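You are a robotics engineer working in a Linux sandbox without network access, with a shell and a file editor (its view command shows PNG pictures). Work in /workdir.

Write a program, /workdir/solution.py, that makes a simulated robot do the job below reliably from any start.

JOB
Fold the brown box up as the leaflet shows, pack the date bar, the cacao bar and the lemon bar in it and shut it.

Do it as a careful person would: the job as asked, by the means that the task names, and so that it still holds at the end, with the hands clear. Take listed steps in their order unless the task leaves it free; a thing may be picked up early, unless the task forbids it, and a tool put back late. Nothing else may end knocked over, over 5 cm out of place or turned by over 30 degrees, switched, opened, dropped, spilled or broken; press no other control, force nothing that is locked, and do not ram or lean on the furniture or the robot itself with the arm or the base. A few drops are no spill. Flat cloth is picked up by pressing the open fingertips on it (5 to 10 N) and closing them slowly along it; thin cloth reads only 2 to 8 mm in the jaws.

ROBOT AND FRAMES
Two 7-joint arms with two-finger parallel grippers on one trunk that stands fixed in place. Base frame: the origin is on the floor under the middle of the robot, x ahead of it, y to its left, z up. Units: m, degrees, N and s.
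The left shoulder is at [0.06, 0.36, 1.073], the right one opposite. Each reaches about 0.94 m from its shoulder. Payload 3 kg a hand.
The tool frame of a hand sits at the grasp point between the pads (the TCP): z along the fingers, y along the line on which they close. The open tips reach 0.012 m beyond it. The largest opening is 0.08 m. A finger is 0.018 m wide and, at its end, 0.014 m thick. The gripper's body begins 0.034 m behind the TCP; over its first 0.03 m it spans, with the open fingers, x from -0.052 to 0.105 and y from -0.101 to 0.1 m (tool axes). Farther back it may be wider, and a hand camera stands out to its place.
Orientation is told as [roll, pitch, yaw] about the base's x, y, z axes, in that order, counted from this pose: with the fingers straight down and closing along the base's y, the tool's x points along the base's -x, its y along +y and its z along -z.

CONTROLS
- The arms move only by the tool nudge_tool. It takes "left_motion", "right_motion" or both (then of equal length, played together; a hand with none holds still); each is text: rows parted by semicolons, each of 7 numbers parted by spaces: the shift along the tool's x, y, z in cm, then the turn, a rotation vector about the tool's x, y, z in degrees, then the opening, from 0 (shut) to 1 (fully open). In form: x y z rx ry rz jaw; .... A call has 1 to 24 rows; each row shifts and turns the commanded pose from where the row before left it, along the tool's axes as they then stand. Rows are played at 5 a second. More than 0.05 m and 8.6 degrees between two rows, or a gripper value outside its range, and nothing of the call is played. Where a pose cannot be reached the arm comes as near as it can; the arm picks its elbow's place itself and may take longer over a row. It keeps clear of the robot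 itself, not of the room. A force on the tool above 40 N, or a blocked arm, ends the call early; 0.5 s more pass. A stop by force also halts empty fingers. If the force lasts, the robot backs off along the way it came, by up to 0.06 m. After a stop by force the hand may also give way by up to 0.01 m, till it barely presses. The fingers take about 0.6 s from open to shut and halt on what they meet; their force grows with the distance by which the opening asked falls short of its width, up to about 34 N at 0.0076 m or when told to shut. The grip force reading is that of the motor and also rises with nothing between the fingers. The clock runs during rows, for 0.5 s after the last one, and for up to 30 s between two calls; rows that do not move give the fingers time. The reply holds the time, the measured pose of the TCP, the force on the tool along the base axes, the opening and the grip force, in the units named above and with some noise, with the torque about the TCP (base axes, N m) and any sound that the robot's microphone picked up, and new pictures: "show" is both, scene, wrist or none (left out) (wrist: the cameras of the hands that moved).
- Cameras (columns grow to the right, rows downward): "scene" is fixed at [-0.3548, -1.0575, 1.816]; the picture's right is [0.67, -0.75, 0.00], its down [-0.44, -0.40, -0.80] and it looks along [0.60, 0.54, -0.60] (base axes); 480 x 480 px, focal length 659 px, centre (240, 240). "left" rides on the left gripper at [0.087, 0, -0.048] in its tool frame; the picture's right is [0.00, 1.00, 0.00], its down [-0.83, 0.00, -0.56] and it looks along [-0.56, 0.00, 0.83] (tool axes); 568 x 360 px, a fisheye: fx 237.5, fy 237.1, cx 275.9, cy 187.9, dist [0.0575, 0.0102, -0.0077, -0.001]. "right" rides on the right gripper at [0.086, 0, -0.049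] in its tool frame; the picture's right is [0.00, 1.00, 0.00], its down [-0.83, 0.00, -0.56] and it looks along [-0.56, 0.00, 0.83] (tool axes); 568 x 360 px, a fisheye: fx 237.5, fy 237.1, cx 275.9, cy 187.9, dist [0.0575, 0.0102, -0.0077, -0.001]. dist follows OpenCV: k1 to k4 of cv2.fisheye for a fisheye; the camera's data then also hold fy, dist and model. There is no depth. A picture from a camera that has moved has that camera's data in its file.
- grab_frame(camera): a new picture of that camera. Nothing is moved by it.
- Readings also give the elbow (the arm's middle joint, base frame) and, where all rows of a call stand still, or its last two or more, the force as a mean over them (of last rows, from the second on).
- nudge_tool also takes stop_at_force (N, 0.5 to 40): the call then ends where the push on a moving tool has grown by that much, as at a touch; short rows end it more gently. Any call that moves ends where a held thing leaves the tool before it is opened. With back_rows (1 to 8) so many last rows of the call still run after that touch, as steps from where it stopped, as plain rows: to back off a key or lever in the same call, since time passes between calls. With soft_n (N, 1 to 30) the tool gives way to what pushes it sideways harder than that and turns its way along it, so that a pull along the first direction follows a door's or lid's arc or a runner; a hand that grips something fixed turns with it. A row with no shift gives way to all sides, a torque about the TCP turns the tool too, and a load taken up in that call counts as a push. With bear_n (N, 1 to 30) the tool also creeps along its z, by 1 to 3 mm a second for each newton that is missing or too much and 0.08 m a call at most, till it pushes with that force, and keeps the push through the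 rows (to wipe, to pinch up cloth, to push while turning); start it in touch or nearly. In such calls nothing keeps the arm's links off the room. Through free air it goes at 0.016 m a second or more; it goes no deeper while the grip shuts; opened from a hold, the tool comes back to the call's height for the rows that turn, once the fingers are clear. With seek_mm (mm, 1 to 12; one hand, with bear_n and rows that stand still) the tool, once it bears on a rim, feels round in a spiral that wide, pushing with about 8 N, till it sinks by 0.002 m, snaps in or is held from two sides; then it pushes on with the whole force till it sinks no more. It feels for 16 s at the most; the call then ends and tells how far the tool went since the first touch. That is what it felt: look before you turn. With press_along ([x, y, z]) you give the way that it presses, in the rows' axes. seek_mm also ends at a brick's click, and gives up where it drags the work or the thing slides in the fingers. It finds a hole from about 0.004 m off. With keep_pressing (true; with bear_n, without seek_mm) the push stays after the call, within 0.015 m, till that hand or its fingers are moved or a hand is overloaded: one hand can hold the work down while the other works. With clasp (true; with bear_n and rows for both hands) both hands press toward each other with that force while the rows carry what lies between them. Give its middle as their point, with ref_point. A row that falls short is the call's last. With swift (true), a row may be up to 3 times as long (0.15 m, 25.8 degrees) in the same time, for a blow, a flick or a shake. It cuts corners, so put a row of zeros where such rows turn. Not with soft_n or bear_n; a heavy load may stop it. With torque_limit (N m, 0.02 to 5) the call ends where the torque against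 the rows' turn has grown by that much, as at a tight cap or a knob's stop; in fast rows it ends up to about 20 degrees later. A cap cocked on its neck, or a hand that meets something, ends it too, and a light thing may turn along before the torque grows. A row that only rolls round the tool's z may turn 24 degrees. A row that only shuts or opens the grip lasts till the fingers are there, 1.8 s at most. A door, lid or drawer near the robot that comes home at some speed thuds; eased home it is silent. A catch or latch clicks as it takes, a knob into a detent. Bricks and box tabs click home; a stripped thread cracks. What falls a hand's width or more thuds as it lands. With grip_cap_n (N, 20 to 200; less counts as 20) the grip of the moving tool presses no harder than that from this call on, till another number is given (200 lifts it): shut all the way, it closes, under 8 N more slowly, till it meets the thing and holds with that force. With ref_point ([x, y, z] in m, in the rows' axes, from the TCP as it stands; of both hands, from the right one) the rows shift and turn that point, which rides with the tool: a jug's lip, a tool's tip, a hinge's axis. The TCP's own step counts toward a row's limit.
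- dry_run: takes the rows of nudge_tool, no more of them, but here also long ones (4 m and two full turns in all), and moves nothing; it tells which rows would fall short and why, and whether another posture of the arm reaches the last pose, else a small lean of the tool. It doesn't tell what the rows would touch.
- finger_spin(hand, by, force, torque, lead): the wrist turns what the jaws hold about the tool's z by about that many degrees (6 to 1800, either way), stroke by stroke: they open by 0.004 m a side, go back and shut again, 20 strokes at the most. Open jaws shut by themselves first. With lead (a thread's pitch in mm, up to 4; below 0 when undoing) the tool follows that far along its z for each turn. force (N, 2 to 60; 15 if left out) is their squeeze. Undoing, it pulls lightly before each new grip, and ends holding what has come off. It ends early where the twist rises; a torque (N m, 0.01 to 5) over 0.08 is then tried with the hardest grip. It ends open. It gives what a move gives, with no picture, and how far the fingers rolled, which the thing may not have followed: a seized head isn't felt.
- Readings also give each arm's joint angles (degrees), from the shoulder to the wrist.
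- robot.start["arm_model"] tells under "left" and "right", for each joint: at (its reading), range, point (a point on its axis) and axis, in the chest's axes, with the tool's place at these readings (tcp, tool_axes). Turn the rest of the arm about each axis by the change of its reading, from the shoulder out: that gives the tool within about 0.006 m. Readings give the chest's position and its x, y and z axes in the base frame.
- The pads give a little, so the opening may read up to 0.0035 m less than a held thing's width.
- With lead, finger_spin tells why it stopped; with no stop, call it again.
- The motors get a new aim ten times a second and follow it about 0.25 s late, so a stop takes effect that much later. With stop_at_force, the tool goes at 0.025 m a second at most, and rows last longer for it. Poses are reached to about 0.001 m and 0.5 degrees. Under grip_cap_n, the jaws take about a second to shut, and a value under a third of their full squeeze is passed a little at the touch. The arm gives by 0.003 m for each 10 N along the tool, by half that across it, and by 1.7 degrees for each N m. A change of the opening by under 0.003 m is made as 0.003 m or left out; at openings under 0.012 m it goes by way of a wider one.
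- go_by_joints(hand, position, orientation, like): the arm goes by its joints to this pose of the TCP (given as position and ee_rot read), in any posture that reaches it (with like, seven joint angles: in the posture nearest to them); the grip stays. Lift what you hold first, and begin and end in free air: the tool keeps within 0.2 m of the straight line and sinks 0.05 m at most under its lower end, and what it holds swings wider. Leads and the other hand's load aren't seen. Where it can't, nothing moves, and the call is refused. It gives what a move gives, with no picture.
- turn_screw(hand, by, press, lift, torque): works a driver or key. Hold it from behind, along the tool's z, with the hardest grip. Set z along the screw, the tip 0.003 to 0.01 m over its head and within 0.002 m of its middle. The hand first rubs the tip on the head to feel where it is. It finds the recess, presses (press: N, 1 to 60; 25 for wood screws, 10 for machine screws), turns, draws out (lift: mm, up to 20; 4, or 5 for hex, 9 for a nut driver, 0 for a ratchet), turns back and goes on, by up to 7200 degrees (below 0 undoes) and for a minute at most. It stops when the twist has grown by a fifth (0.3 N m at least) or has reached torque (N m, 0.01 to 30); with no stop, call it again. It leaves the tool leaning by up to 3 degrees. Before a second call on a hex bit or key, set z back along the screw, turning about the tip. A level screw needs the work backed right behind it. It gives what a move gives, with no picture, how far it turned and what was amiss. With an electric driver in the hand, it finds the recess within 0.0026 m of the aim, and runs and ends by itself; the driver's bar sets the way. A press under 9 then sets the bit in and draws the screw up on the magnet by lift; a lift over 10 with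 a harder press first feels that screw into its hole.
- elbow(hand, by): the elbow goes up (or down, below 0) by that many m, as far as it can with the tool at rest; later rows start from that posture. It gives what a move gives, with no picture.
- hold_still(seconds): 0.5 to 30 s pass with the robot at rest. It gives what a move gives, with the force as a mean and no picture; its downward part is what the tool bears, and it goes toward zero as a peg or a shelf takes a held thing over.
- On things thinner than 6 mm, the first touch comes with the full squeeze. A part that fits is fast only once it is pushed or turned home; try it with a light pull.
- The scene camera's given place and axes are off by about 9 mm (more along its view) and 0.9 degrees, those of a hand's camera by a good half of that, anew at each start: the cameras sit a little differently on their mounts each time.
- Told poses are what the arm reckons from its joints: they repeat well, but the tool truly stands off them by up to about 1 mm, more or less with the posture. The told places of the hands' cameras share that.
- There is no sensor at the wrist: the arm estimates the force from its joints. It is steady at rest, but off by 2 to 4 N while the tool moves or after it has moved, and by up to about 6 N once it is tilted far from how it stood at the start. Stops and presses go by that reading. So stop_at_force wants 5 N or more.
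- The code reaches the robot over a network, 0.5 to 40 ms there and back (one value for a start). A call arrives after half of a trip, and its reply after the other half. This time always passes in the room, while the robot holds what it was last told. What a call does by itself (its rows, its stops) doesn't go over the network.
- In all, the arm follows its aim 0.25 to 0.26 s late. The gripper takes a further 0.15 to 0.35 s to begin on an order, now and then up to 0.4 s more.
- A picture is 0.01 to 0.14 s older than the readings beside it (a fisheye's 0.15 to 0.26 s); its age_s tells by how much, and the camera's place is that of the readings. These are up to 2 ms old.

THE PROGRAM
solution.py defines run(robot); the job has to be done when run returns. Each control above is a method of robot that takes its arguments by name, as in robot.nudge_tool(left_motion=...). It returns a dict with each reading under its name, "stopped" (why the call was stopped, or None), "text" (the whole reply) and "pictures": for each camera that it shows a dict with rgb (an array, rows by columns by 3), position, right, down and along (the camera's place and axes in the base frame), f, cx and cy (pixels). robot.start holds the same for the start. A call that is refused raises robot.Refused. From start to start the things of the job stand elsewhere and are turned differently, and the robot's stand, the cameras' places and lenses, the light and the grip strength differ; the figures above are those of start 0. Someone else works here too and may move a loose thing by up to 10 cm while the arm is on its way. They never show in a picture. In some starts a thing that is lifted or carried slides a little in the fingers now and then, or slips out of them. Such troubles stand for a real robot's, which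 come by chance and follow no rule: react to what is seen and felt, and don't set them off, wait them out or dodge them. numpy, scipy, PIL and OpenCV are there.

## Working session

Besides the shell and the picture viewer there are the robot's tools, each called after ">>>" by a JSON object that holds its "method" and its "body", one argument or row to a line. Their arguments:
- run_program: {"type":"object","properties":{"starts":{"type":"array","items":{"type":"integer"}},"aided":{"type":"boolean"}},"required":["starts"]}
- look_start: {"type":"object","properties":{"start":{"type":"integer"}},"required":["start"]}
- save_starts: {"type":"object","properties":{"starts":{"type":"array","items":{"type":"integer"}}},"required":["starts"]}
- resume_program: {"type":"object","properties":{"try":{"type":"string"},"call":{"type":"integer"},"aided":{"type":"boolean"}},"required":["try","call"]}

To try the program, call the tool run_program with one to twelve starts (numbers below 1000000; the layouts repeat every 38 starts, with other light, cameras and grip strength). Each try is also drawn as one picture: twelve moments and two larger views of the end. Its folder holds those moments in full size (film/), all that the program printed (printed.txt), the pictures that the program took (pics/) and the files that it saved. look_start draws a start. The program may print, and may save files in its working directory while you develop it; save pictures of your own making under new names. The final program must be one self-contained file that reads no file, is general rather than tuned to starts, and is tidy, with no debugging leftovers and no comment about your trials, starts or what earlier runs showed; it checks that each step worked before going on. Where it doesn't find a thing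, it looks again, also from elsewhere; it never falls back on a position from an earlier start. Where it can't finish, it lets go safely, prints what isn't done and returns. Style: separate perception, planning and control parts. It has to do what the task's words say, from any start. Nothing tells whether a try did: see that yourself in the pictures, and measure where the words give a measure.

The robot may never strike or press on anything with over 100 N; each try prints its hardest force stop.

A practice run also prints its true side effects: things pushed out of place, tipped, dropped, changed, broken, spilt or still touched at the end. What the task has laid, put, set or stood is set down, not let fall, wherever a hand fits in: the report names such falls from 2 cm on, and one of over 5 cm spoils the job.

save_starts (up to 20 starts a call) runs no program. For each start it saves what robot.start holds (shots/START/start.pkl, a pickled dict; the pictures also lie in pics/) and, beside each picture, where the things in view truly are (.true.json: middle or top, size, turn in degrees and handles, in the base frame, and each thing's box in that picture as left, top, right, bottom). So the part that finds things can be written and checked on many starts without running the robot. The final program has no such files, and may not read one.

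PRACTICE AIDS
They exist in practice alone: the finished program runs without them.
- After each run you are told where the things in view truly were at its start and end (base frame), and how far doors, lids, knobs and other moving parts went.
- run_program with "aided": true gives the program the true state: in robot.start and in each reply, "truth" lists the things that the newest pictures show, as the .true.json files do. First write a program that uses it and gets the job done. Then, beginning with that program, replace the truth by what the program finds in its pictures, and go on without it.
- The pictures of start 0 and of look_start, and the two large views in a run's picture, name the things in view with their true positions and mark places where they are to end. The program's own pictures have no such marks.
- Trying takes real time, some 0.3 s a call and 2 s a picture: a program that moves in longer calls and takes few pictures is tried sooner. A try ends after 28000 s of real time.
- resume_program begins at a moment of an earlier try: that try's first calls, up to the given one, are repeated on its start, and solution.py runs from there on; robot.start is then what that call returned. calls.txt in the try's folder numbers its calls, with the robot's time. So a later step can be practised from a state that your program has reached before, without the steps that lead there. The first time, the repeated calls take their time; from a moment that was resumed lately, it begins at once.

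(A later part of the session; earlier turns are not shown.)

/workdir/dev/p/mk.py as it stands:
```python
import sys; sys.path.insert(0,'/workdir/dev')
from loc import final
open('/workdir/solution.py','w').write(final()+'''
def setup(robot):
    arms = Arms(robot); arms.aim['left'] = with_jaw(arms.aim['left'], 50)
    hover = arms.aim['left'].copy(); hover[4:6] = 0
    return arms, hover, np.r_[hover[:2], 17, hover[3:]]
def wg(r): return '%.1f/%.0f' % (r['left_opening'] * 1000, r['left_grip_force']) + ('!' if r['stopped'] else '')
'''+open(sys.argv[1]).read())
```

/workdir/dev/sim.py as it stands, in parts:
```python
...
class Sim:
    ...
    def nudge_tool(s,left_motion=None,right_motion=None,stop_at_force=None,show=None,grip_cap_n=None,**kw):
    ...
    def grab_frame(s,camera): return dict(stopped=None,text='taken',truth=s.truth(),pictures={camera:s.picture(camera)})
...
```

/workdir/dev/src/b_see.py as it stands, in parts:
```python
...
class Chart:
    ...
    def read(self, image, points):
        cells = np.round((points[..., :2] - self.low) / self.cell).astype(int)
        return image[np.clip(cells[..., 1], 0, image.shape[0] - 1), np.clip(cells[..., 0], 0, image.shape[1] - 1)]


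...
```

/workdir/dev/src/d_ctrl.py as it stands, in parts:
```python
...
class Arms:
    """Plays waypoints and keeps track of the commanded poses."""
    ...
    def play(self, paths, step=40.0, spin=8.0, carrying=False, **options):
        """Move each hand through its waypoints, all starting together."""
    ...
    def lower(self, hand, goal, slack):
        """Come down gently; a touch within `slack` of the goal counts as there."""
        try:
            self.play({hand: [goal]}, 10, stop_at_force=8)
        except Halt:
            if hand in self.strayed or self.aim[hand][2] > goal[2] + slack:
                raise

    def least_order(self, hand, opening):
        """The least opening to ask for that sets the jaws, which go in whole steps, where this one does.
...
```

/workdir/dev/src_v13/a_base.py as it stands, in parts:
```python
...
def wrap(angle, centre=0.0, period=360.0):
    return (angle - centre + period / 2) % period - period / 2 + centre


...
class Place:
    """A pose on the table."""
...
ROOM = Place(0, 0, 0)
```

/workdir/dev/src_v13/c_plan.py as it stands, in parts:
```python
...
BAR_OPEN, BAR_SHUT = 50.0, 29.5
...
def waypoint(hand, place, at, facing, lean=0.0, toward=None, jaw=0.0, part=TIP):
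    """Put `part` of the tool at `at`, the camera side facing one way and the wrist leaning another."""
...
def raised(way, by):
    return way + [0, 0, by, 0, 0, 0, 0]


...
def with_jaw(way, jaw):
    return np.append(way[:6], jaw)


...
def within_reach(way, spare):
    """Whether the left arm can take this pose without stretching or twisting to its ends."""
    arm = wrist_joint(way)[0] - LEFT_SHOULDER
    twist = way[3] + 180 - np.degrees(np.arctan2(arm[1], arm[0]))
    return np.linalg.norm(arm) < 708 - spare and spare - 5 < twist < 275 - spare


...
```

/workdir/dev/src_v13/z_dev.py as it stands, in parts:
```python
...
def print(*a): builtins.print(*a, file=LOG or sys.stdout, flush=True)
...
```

>>> {"method": "resume_program", "body": {
  "try": "053_start160",
  "call": 294
}}

```text
start 160: the program ran to its end; ended at 605 s after 28 calls; force stops 0; side effects: bar date broken; picture: runs/062_start160/film.png
truly, at the start (base frame, m): brown box middle [0.713, -0.129, 0.741], turned -162.0 degrees; date bar middle [0.659, 0.159, 0.749], turned -159.0 degrees; brown box inside top [0.714, -0.13, 0.743], turned -162.0 degrees; cacao bar middle [0.788, 0.049, 0.749], turned -103.0 degrees; lemon bar middle [0.912, 0.134, 0.749], turned 139.0 degrees; brown box right side middle [0.615, -0.161, 0.741], turned to 0.0 degrees (shut 90.0, open 0.0); brown box right back ear middle [0.645, -0.249, 0.741], turned to 0.0 degrees (shut 90.0, open 0.0); brown box right front ear middle [0.585, -0.071, 0.741], turned to -0.0 degrees (shut 90.0, open 0.0); pothos cutting middle [0.669, 0.285, 0.824], turned -20.0 degrees; brown box back wall middle [0.743, -0.217, 0.741], turned to -0.0 degrees (shut 90.0, open 0.0); brown box front wall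 middle [0.684, -0.04, 0.741], turned to -0.0 degrees (shut 90.0, open 0.0); pothos cutting middle [0.723, 0.285, 0.824], turned 20.0 degrees; glass tube middle [0.669, 0.375, 0.813], turned -90.0 degrees; brown box right lid wing middle [0.683, -0.333, 0.741], turned to 0.0 degrees (shut 90.0, open 0.0); brown box wall top middle [0.676, -0.017, 0.741], turned to -0.0 degrees (shut 90.0, open 0.0); brown box inner wall middle [0.668, 0.007, 0.741], turned to 0.0 degrees (shut 90.0, open 0.0)
truly, at the end (base frame, m): brown box middle [0.604, -0.147, 0.741], turned 163.0 degrees; date bar middle [0.648, 0.148, 0.749], turned -159.0 degrees; brown box inside top [0.603, -0.148, 0.743], turned 163.0 degrees; cacao bar middle [0.788, 0.049, 0.749], turned -103.0 degrees; lemon bar middle [0.912, 0.134, 0.749], turned 139.0 degrees; pothos cutting middle [0.669, 0.285, 0.824], turned -20.0 degrees; pothos cutting middle [0.723, 0.285, 0.824], turned 20.0 degrees; cutting holder middle [0.75, 0.285, 0.777], turned -90.0 degrees; pothos cutting middle [0.777, 0.285, 0.824], turned -5.0 degrees; brown box lid flap middle [0.538, -0.365, 0.84], turned to 61.8 degrees (shut 90.0, open 0.0); pothos cutting middle [0.831, 0.285, 0.824], turned 10.0 degrees; brown box wall top middle [0.624, -0.081, 0.785], turned to 87.1 degrees (shut 90.0, open 0.0); brown box front wall middle [0.625, -0.078, 0.763], turned to 89.3 degrees (shut 90.0, open 0.0); brown box inner wall middle [0.623, -0.085, 0.764], turned to 91.9 degrees (shut 90.0, open 0.0); brown box left front ear middle [0.676, -0.097, 0.763], turned to 89.5 degrees (shut 90.0, open 0.0); tube holder middle [0.75, 0.375, 0.755], turned -90.0 degrees
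truly, parts that move: brown box right side turns from 90 (shut) to 0 (open) degrees: 0 at the start, 0 to 0 on the way, 0 at the end; brown box right back ear turns from 90 (shut) to 0 (open) degrees: 0 at the start, 0 to 0 on the way, 0 at the end; brown box right front ear turns from 90 (shut) to 0 (open) degrees: -0 at the start, -0 to -0 on the way, -0 at the end; brown box back wall turns from 90 (shut) to 0 (open) degrees: -0 at the start, -0 to -0 on the way, -0 at the end; brown box front wall turns from 90 (shut) to 0 (open) degrees: -0 at the start, -0 to 89.3 on the way, 89.3 at the end; brown box right lid wing turns from 90 (shut) to 0 (open) degrees: 0 at the start, 0 to 0 on the way, 0 at the end; brown box wall top turns from 90 (shut) to 0 (open) degrees: -0 at the start, -0 to 87.1 on the way, 87.1 at the end; brown box inner wall turns from 90 (shut) to 0 (open) degrees: 0 at the start, 0 to 91.9 on the way, 91.9 at the end
near 35.0>30.7/11 34.7>31.0/10 35.0>30.7/9 34.7>30.7/8 34.7>30.4/10 35.7>30.7/9 34.7>30.4/10 35.7>26.4/3!
```

```bash
cd /workdir; cat > dev/p/a.py <<'E'
def run(robot):
    arms = Arms(robot)
    arms.play({'right': [np.r_[480, -400, 300, 0, 0, 0, 80]]})
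    def go(*cmds, dx=0.0, first=0.0, **kw):
        r = robot.nudge_tool(left_motion=';'.join('%g 0 0 0 0 0 %.5f' % (dx * (-1) ** i + first * (i == 0), c / 80) for i, c in enumerate(cmds)), **kw)
        arms.reply = r
        return wg(r).replace('/0', '')
    def place(n):
        b = [t for c in ('scene', 'left') for t in robot.grab_frame(camera=c)['truth'] if t['name'] == n + ' bar'][0]
        return Place(b['centre'][0] * 1000, b['centre'][1] * 1000, b['yaw'])
    bar = place('cacao')
    grasp = [g for g in (waypoint('left', ROOM, (*bar.xy, 5), f, jaw=50) for f in wrap(bar.yaw + 90, 110, 180) + np.array([0, 180])) if within_reach(g, 0)][0]
    arms.play({'left': [raised(grasp, 184), raised(grasp, 124)]}, 25); grasp[:2] = place('cacao').xy
    arms.play({'left': [raised(grasp, 124), raised(grasp, 24)]}, 25); arms.lower('left', grasp, 3)
    print('fresh', [go(50, 50) and go(c, c, c) for c in (30, 29, 28, 27, 26, 25, 0)])
    for c in (31.2, 30.8, 30.5, 30.2):
        for d in (0, 0.8, 1.5):
            print(c, d, ' '.join(go(50, 50) and go(c, *[c - d] * 3) + '>' + go(*[c - d] * 4, dx=0.1) for _ in range(5)))
    go(50, 50)
    arms.play({'left': [grasp, raised(grasp, 124)]}, 25)
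E
python3 dev/p/mk.py dev/p/a.py
```

```text
(no output)
```

>>> {"method": "run_program", "body": {
  "starts": [2],
  "aided": true
}}

```text
start 2: the program ran to its end; ended at 313 s after 204 calls; force stops 0; side effects: none; picture: runs/063_start2/film.png
truly, at the start (base frame, m): brown box middle [0.679, -0.195, 0.741], turned -170.0 degrees; date bar middle [0.604, 0.109, 0.749], turned 53.0 degrees; brown box inside top [0.679, -0.196, 0.743], turned -170.0 degrees; cacao bar middle [0.699, 0.087, 0.749], turned 9.0 degrees; lemon bar middle [0.816, 0.107, 0.749], turned 55.0 degrees; pothos cutting middle [0.669, 0.285, 0.824], turned -20.0 degrees; brown box right side middle [0.577, -0.212, 0.741], turned to 0.0 degrees (shut 90.0, open 0.0); brown box right front ear middle [0.561, -0.119, 0.741], turned to -0.0 degrees (shut 90.0, open 0.0); pothos cutting middle [0.723, 0.285, 0.824], turned 20.0 degrees; brown box right back ear middle [0.594, -0.304, 0.741], turned to 0.0 degrees (shut 90.0, open 0.0); glass tube middle [0.669, 0.375, 0.813], turned -90.0 degrees; pothos cutting middle [0.777, 0.285, 0.824], turned -5.0 degrees; glass tube middle [0.723, 0.375, 0.813], turned -90.0 degrees; brown box front wall middle [0.663, -0.103, 0.741], turned to -0.0 degrees (shut 90.0, open 0.0); brown box wall top middle [0.659, -0.078, 0.741], turned to -0.0 degrees (shut 90.0, open 0.0); brown box inner wall middle [0.654, -0.054, 0.741], turned to 0.0 degrees (shut 90.0, open 0.0)
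truly, at the end (base frame, m): brown box middle [0.679, -0.195, 0.741], turned -170.0 degrees; date bar middle [0.604, 0.109, 0.749], turned 53.0 degrees; brown box inside top [0.679, -0.196, 0.743], turned -170.0 degrees; cacao bar middle [0.699, 0.087, 0.749], turned 9.0 degrees; lemon bar middle [0.816, 0.107, 0.749], turned 55.0 degrees; brown box inner wall middle [0.654, -0.054, 0.741], turned to 0.0 degrees (shut 90.0, open 0.0); pothos cutting middle [0.723, 0.285, 0.824], turned 20.0 degrees; pothos cutting middle [0.669, 0.285, 0.824], turned -20.0 degrees; pothos cutting middle [0.777, 0.285, 0.824], turned -5.0 degrees; brown box wall top middle [0.659, -0.078, 0.741], turned to -0.0 degrees (shut 90.0, open 0.0); cutting holder middle [0.75, 0.285, 0.777], turned -90.0 degrees; brown box left front ear middle [0.764, -0.083, 0.741], turned to -0.0 degrees (shut 90.0, open 0.0); brown box front wall middle [0.663, -0.103, 0.741], turned to -0.0 degrees (shut 90.0, open 0.0); pothos cutting middle [0.831, 0.285, 0.824], turned 10.0 degrees; brown box right front ear middle [0.561, -0.119, 0.741], turned to -0.0 degrees (shut 90.0, open 0.0); glass tube middle [0.723, 0.375, 0.813], turned -90.0 degrees
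truly, parts that move: brown box right side turns from 90 (shut) to 0 (open) degrees: 0 at the start, 0 to 0 on the way, 0 at the end; brown box right front ear turns from 90 (shut) to 0 (open) degrees: -0 at the start, -0 to -0 on the way, -0 at the end; brown box right back ear turns from 90 (shut) to 0 (open) degrees: 0 at the start, 0 to 0 on the way, 0 at the end; brown box front wall turns from 90 (shut) to 0 (open) degrees: -0 at the start, -0 to -0 on the way, -0 at the end; brown box wall top turns from 90 (shut) to 0 (open) degrees: -0 at the start, -0 to -0 on the way, -0 at the end; brown box inner wall turns from 90 (shut) to 0 (open) degrees: 0 at the start, 0 to 0 on the way, 0 at the end; brown box right lid wing turns from 90 (shut) to 0 (open) degrees: 0 at the start, 0 to 0 on the way, 0 at the end; brown box left front ear turns from 90 (shut) to 0 (open) degrees: -0 at the start, -0 to -0 on the way, -0 at the end
fresh ['31.7/10', '31.4/15', '31.0/18', '31.0/18', '30.4/18', '29.4/26', '28.4/29']
31.2 0 31.4>31.4 31.4>31.4 31.4>31.4 31.4>31.4 31.4>31.4
31.2 0.8 31.4>31.4 31.4>31.4 31.4>31.4 31.4>31.4 31.4>31.4
31.2 1.5 31.4>31.4 31.4>31.4 31.4>31.4 31.4>31.4 31.4>31.4
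30.8 0 31.0/2>31.0/2 31.0>31.0 31.0>31.0 31.4>31.4 31.4>31.4
30.8 0.8 31.4>31.4 31.4>31.4 31.4>31.4 31.4>31.4 31.4>31.4
30.8 1.5 30.0/6>30.0/5 30.0/5>30.0/6 30.0/5>30.0/6 30.0/6>30.0/5 30.0/6>30.0/6
30.5 0 30.0/5>30.0/6 30.0/6>30.0/5 30.0/5>30.0/6 30.0/5>30.0/5 30.0/5>30.0/5
30.5 0.8 28.4/25!>28.4/25 28.4/25>28.4/25 28.4/25!>28.4/24 28.4/25!>28.4/24 28.4/25!>28.4/25
30.5 1.5 30.0/5>30.0/5 28.4/27!>28.4/27 29.4/2!>30.0/4 28.4/26!>30.0/4 30.0/6>30.0/6
30.2 0 30.7/2>30.7/2 28.4/24>28.4/24 30.0/5>30.0/6 31.0/3>31.0/4 31.0/3>31.0/3
30.2 0.8 28.4/25!>28.4/26 29.7/2!>30.4/4 28.4/26!>30.4/3 29.7/2!>30.4/4 28.4/26!>28.4/26
30.2 1.5 30.0/5>30.0/5 38.6!>29.7/7 29.7/8>29.7/8 29.7/7>29.7/7 30.0/5>30.0/6
```

```bash
cd /workdir; python3 - <<'E'
import glob,re,numpy as np
out=[]
for f in sorted(glob.glob('runs/0*/log.txt')):
    t=open(f).read()
    P=list(re.finditer(r'^picked .*?w([\d.]+) g(\d+)',t,re.M)); J=re.findall(r'JAW ([\d.]+) ([\d.]+)',t)
    S=[int(g) for g in re.findall(r'^shoved .*?w0.0 g(\d+)',t,re.M)]
    if J and len(J)==len(P) and S:
        s='%-13s shut %2.0f '%(f[5:-8],np.mean(S)); ks=[]
        for k,(p,j) in enumerate(zip(P,J)):
            w,g=float(p[1]),int(p[2]); name=re.findall(r'\. ([dcl]) \d',t[:p.start()])
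            if g>0: s+='| %.1f %.2f w%.1f g%2d k%4.1f '%(float(j[0]),float(j[1]),w,g,g/(w-float(j[0]))); ks.append(g/(w-float(j[0])))
        out.append((np.median(ks),s))
for _,s in sorted(out): print(s)
E
```

```text
052_start134  shut 16 | 29.4 29.00 w31.9 g 8 k 3.2 | 29.7 29.25 w32.1 g 7 k 2.9 | 29.3 28.88 w31.6 g 6 k 2.6 | 29.1 28.62 w32.1 g 8 k 2.7 
039_start47   shut 18 | 29.2 29.00 w31.6 g 6 k 2.5 | 29.2 28.88 w32.0 g 8 k 2.9 | 29.6 29.12 w32.0 g 7 k 2.9 | 29.2 28.88 w32.0 g 9 k 3.2 
039_start40   shut 19 | 29.5 29.12 w31.6 g 7 k 3.3 | 29.5 29.12 w31.8 g 9 k 3.9 | 29.4 29.00 w32.1 g 9 k 3.3 
052_start135  shut 18 | 29.8 29.38 w31.6 g 6 k 3.3 | 29.0 28.62 w31.8 g 9 k 3.2 | 29.8 29.38 w32.1 g 8 k 3.5 
052_start141  shut 18 | 29.8 29.38 w31.6 g 6 k 3.3 | 29.2 28.88 w31.8 g 9 k 3.5 | 29.6 29.12 w32.1 g 8 k 3.2 
040_start62   shut 18 | 29.8 29.38 w31.6 g 7 k 3.9 | 29.2 28.88 w31.8 g 9 k 3.5 | 29.8 29.38 w32.2 g 7 k 2.9 
040_start53   shut 20 | 29.1 28.62 w31.4 g 8 k 3.5 | 29.4 29.00 w31.7 g10 k 4.3 | 29.1 28.62 w32.0 g10 k 3.4 
040_start50   shut 20 | 29.8 29.25 w31.6 g 7 k 3.9 | 30.1 29.50 w31.9 g 7 k 3.9 | 29.5 29.25 w32.2 g10 k 3.7 | 29.8 29.38 w32.2 g 9 k 3.7 
052_start144  shut 26 | 29.7 29.25 w31.5 g 7 k 3.9 | 29.4 28.88 w31.8 g12 k 5.0 | 30.0 29.50 w32.1 g 7 k 3.3 
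046_start122  shut 17 | 29.2 28.75 w31.3 g 9 k 4.3 | 29.2 28.75 w31.5 g10 k 4.3 | 29.4 29.12 w32.2 g 8 k 2.9 | 29.2 28.88 w32.0 g10 k 3.6 
040_start61   shut 20 | 29.1 28.62 w31.3 g10 k 4.5 | 29.1 28.62 w31.6 g10 k 4.0 | 29.2 28.75 w32.0 g10 k 3.6 
040_start55   shut 31 | 29.7 29.25 w31.4 g 7 k 4.1 | 30.0 29.50 w32.0 g 8 k 4.0 | 29.4 29.12 w32.0 g11 k 4.2 
052_start125  shut 28 | 29.7 29.25 w31.5 g 6 k 3.3 | 29.7 29.12 w31.5 g10 k 5.6 | 29.7 29.25 w32.1 g10 k 4.2 
052_start136  shut 18 | 29.4 29.12 w31.3 g 8 k 4.2 | 29.2 28.62 w31.6 g11 k 4.6 | 29.4 28.88 w32.1 g10 k 3.7 
052_start137  shut 22 | 29.3 28.88 w31.3 g 9 k 4.5 | 29.9 29.50 w31.8 g 8 k 4.2 | 29.4 28.88 w31.9 g11 k 4.4 
046_start132  shut 26 | 29.1 28.62 w31.1 g 9 k 4.5 | 29.4 28.88 w31.6 g10 k 4.5 | 29.7 29.12 w31.9 g10 k 4.5 
046_start128  shut 28 | 29.2 28.62 w31.2 g10 k 5.0 | 29.2 28.88 w31.6 g11 k 4.6 | 29.6 29.12 w32.0 g11 k 4.6 
039_start109  shut 28 | 29.2 28.62 w31.3 g13 k 6.2 | 29.9 29.25 w32.0 g10 k 4.8 | 30.1 29.50 w31.7 g 7 k 4.4 
039_start43   shut 28 | 29.9 29.50 w31.7 g 5 k 2.8 | 29.7 29.12 w31.5 g10 k 5.6 | 29.9 29.25 w32.0 g10 k 4.8 
039_start44   shut 25 | 29.0 28.62 w31.1 g10 k 4.8 | 29.0 28.62 w31.5 g12 k 4.8 | 29.7 29.12 w31.8 g11 k 5.2 
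046_start126  shut 26 | 29.9 29.50 w31.6 g 6 k 3.5 | 29.2 28.88 w31.5 g12 k 5.2 | 29.8 29.25 w32.0 g11 k 5.0 
046_start123  shut 28 | 30.0 29.50 w31.5 g 6 k 4.0 | 29.4 29.00 w31.7 g13 k 5.7 | 29.4 28.88 w31.5 g11 k 5.2 
040_start59   shut 18 | 29.2 28.75 w31.1 g11 k 5.8 | 29.2 29.00 w31.4 g10 k 4.5 | 29.6 29.12 w31.8 g12 k 5.5 
052_start127  shut 19 | 29.6 29.25 w31.2 g 9 k 5.6 | 30.0 29.50 w32.0 g10 k 5.0 | 29.6 29.12 w31.6 g11 k 5.5 
039_start38   shut 30 | 29.4 28.88 w31.1 g10 k 5.9 | 29.6 29.25 w31.5 g10 k 5.3 | 29.0 28.62 w31.5 g14 k 5.6 
046_start133  shut 20 | 29.9 29.50 w31.3 g 8 k 5.7 | 29.4 29.00 w31.4 g12 k 6.0 | 29.2 28.88 w31.8 g13 k 5.0 
039_start106  shut 32 | 29.4 29.00 w31.1 g10 k 5.9 | 29.1 28.88 w31.6 g15 k 6.0 | 29.1 28.62 w31.1 g15 k 7.5 
046_start131  shut 24 | 29.7 29.25 w31.2 g 9 k 6.0 | 29.5 29.00 w31.5 g12 k 6.0 | 29.3 28.88 w31.9 g13 k 5.0 
040_start52   shut 26 | 29.7 29.50 w31.1 g10 k 7.1 | 29.4 29.12 w31.5 g13 k 6.2 | 29.0 28.62 w31.8 g14 k 5.0 
052_start138  shut 26 | 29.9 29.38 w31.3 g 9 k 6.4 | 29.7 29.25 w31.5 g12 k 6.7 | 29.2 28.88 w31.5 g16 k 7.0 | 29.2 28.75 w31.5 g15 k 6.5 
040_start58   shut 32 | 30.0 29.50 w30.9 g11 k12.2 | 29.7 29.25 w31.5 g12 k 6.7 | 29.7 29.38 w31.8 g12 k 5.7 
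046_start124  shut 25 | 29.2 28.62 w30.7 g 9 k 6.0 | 29.6 29.25 w31.3 g14 k 8.2 | 29.2 28.62 w31.5 g16 k 7.0 
039_start45   shut 24 | 29.8 29.25 w31.2 g10 k 7.1 | 29.3 28.88 w31.2 g14 k 7.4 | 29.5 29.12 w31.7 g14 k 6.4 
052_start145  shut 22 | 29.1 28.62 w30.7 g14 k 8.8 | 29.1 28.62 w31.2 g15 k 7.1 | 29.9 29.50 w31.8 g13 k 6.8 
046_start130  shut 28 | 29.8 29.38 w31.2 g10 k 7.1 | 29.6 29.25 w31.4 g13 k 7.2 | 29.6 29.25 w31.5 g15 k 7.9 
040_start92   shut 26 | 29.2 28.62 w30.7 g11 k 7.3 | 29.2 28.75 w31.4 g14 k 6.4 | 29.6 29.25 w31.4 g16 k 8.9 
052_start139  shut 32 | 29.8 29.50 w31.0 g 9 k 7.5 | 29.3 28.75 w31.0 g17 k10.0 | 29.5 29.12 w31.6 g15 k 7.1 
040_start60   shut 29 | 29.0 28.75 w30.7 g14 k 8.2 | 29.7 29.38 w31.4 g14 k 8.2 | 29.4 29.12 w31.4 g16 k 8.0 
040_start57   shut 26 | 29.3 28.88 w30.7 g14 k10.0 | 29.9 29.50 w31.3 g12 k 8.6 | 29.6 29.25 w31.6 g15 k 7.5 
054_start160  shut 30 | 29.5 29.12 w30.7 g11 k 9.2 | 29.5 28.88 w31.3 g16 k 8.9 | 29.8 29.25 w31.6 g16 k 8.9 
052_start129  shut 30 | 29.9 29.50 w30.8 g13 k14.4 | 29.2 28.62 w31.1 g18 k 9.5 | 29.2 28.62 w31.3 g21 k10.0 
040_start89   shut 26 | 29.3 28.88 w30.4 g11 k10.0 | 29.9 29.50 w31.5 g16 k10.0 | 29.3 28.88 w31.0 g18 k10.6 
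039_start48   shut 32 | 29.2 28.75 w29.8 g11 k18.3 | 29.2 28.75 w30.4 g14 k11.7 | 30.0 29.50 w31.6 g15 k 9.4 
039_start80   shut 32 | 29.7 29.38 w30.2 g 9 k18.0 | 29.1 28.62 w30.8 g19 k11.2 | 30.0 29.50 w31.4 g18 k12.9 
```

```bash
cd /workdir; cat > dev/p/a.py <<'E'
def run(robot):
    arms, hover, grasp = setup(robot)
    high = raised(grasp, 30)
    for k in range(3):
        jaw = arms.least_order('left', BAR_SHUT)
        out = []
        for j in range(4):
            arms.play({"left": [raised(high, 24)]}, 25)
            arms.lower("left", high, 3); a = wg(arms.reply)
            arms.play({"left": [high] + [with_jaw(high, jaw)] * 5})
            out.append(a + '>' + wg(arms.reply))
            arms.play({"left": [high] * 3 + [hover]}, 25)
        print(jaw, out)
    jaw = arms.least_order('left', BAR_SHUT)
    arms.play({"left": [raised(grasp, 24)]}, 25)
    arms.lower("left", grasp, 3); a = wg(arms.reply)
    arms.play({"left": [grasp] + [with_jaw(grasp, jaw)]})
    print(jaw, a, wg(arms.reply))
    arms.play({"left": [with_jaw(grasp, jaw)] * 5})
    print(wg(arms.reply))
    arms.play({"left": [grasp] * 3 + [hover]}, 25)
E
python3 dev/p/mk.py dev/p/a.py
```

```text
(no output)
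```

>>> {"method": "resume_program", "body": {
  "try": "053_start160",
  "call": 294
}}

```text
start 160: the program ran to its end; ended at 708 s after 85 calls; force stops 0; side effects: none; picture: runs/064_start160/film.png
truly, at the start (base frame, m): brown box middle [0.713, -0.129, 0.741], turned -162.0 degrees; date bar middle [0.659, 0.159, 0.749], turned -159.0 degrees; brown box inside top [0.714, -0.13, 0.743], turned -162.0 degrees; cacao bar middle [0.788, 0.049, 0.749], turned -103.0 degrees; lemon bar middle [0.912, 0.134, 0.749], turned 139.0 degrees; brown box right side middle [0.615, -0.161, 0.741], turned to 0.0 degrees (shut 90.0, open 0.0); brown box right back ear middle [0.645, -0.249, 0.741], turned to 0.0 degrees (shut 90.0, open 0.0); brown box right front ear middle [0.585, -0.071, 0.741], turned to -0.0 degrees (shut 90.0, open 0.0); pothos cutting middle [0.669, 0.285, 0.824], turned -20.0 degrees; brown box back wall middle [0.743, -0.217, 0.741], turned to -0.0 degrees (shut 90.0, open 0.0); brown box front wall middle [0.684, -0.04, 0.741], turned to -0.0 degrees (shut 90.0, open 0.0); pothos cutting middle [0.723, 0.285, 0.824], turned 20.0 degrees; glass tube middle [0.669, 0.375, 0.813], turned -90.0 degrees; brown box right lid wing middle [0.683, -0.333, 0.741], turned to 0.0 degrees (shut 90.0, open 0.0); brown box wall top middle [0.676, -0.017, 0.741], turned to -0.0 degrees (shut 90.0, open 0.0); brown box inner wall middle [0.668, 0.007, 0.741], turned to 0.0 degrees (shut 90.0, open 0.0)
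truly, at the end (base frame, m): brown box middle [0.604, -0.147, 0.741], turned 163.0 degrees; date bar middle [0.648, 0.147, 0.749], turned -159.0 degrees; brown box inside top [0.603, -0.148, 0.743], turned 163.0 degrees; cacao bar middle [0.788, 0.049, 0.749], turned -103.0 degrees; lemon bar middle [0.912, 0.134, 0.749], turned 139.0 degrees; pothos cutting middle [0.669, 0.285, 0.824], turned -20.0 degrees; pothos cutting middle [0.723, 0.285, 0.824], turned 20.0 degrees; cutting holder middle [0.75, 0.285, 0.777], turned -90.0 degrees; pothos cutting middle [0.777, 0.285, 0.824], turned -5.0 degrees; brown box lid flap middle [0.538, -0.365, 0.84], turned to 61.8 degrees (shut 90.0, open 0.0); pothos cutting middle [0.831, 0.285, 0.824], turned 10.0 degrees; brown box wall top middle [0.624, -0.081, 0.785], turned to 87.1 degrees (shut 90.0, open 0.0); brown box front wall middle [0.625, -0.078, 0.763], turned to 89.3 degrees (shut 90.0, open 0.0); brown box inner wall middle [0.623, -0.085, 0.764], turned to 91.9 degrees (shut 90.0, open 0.0); brown box left front ear middle [0.676, -0.097, 0.763], turned to 89.5 degrees (shut 90.0, open 0.0); tube holder middle [0.75, 0.375, 0.755], turned -90.0 degrees
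truly, parts that move: brown box right side turns from 90 (shut) to 0 (open) degrees: 0 at the start, 0 to 0 on the way, 0 at the end; brown box right back ear turns from 90 (shut) to 0 (open) degrees: 0 at the start, 0 to 0 on the way, 0 at the end; brown box right front ear turns from 90 (shut) to 0 (open) degrees: -0 at the start, -0 to -0 on the way, -0 at the end; brown box back wall turns from 90 (shut) to 0 (open) degrees: -0 at the start, -0 to -0 on the way, -0 at the end; brown box front wall turns from 90 (shut) to 0 (open) degrees: -0 at the start, -0 to 89.3 on the way, 89.3 at the end; brown box right lid wing turns from 90 (shut) to 0 (open) degrees: 0 at the start, 0 to 0 on the way, 0 at the end; brown box wall top turns from 90 (shut) to 0 (open) degrees: -0 at the start, -0 to 87.1 on the way, 87.1 at the end; brown box inner wall turns from 90 (shut) to 0 (open) degrees: 0 at the start, 0 to 91.9 on the way, 91.9 at the end
29.5 ['49.9/0>30.1/0', '49.9/0>30.1/0', '49.9/0>30.1/0', '49.9/0>30.1/0']
29.5 ['49.9/0>30.1/0', '49.9/0>30.1/0', '49.9/0>30.1/0', '49.9/0>30.1/0']
29.5 ['49.9/0>30.1/0', '49.9/0>30.1/0', '49.9/0>30.1/0', '49.9/0>30.1/0']
29.5 49.9/0 30.7/9
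30.7/8
```

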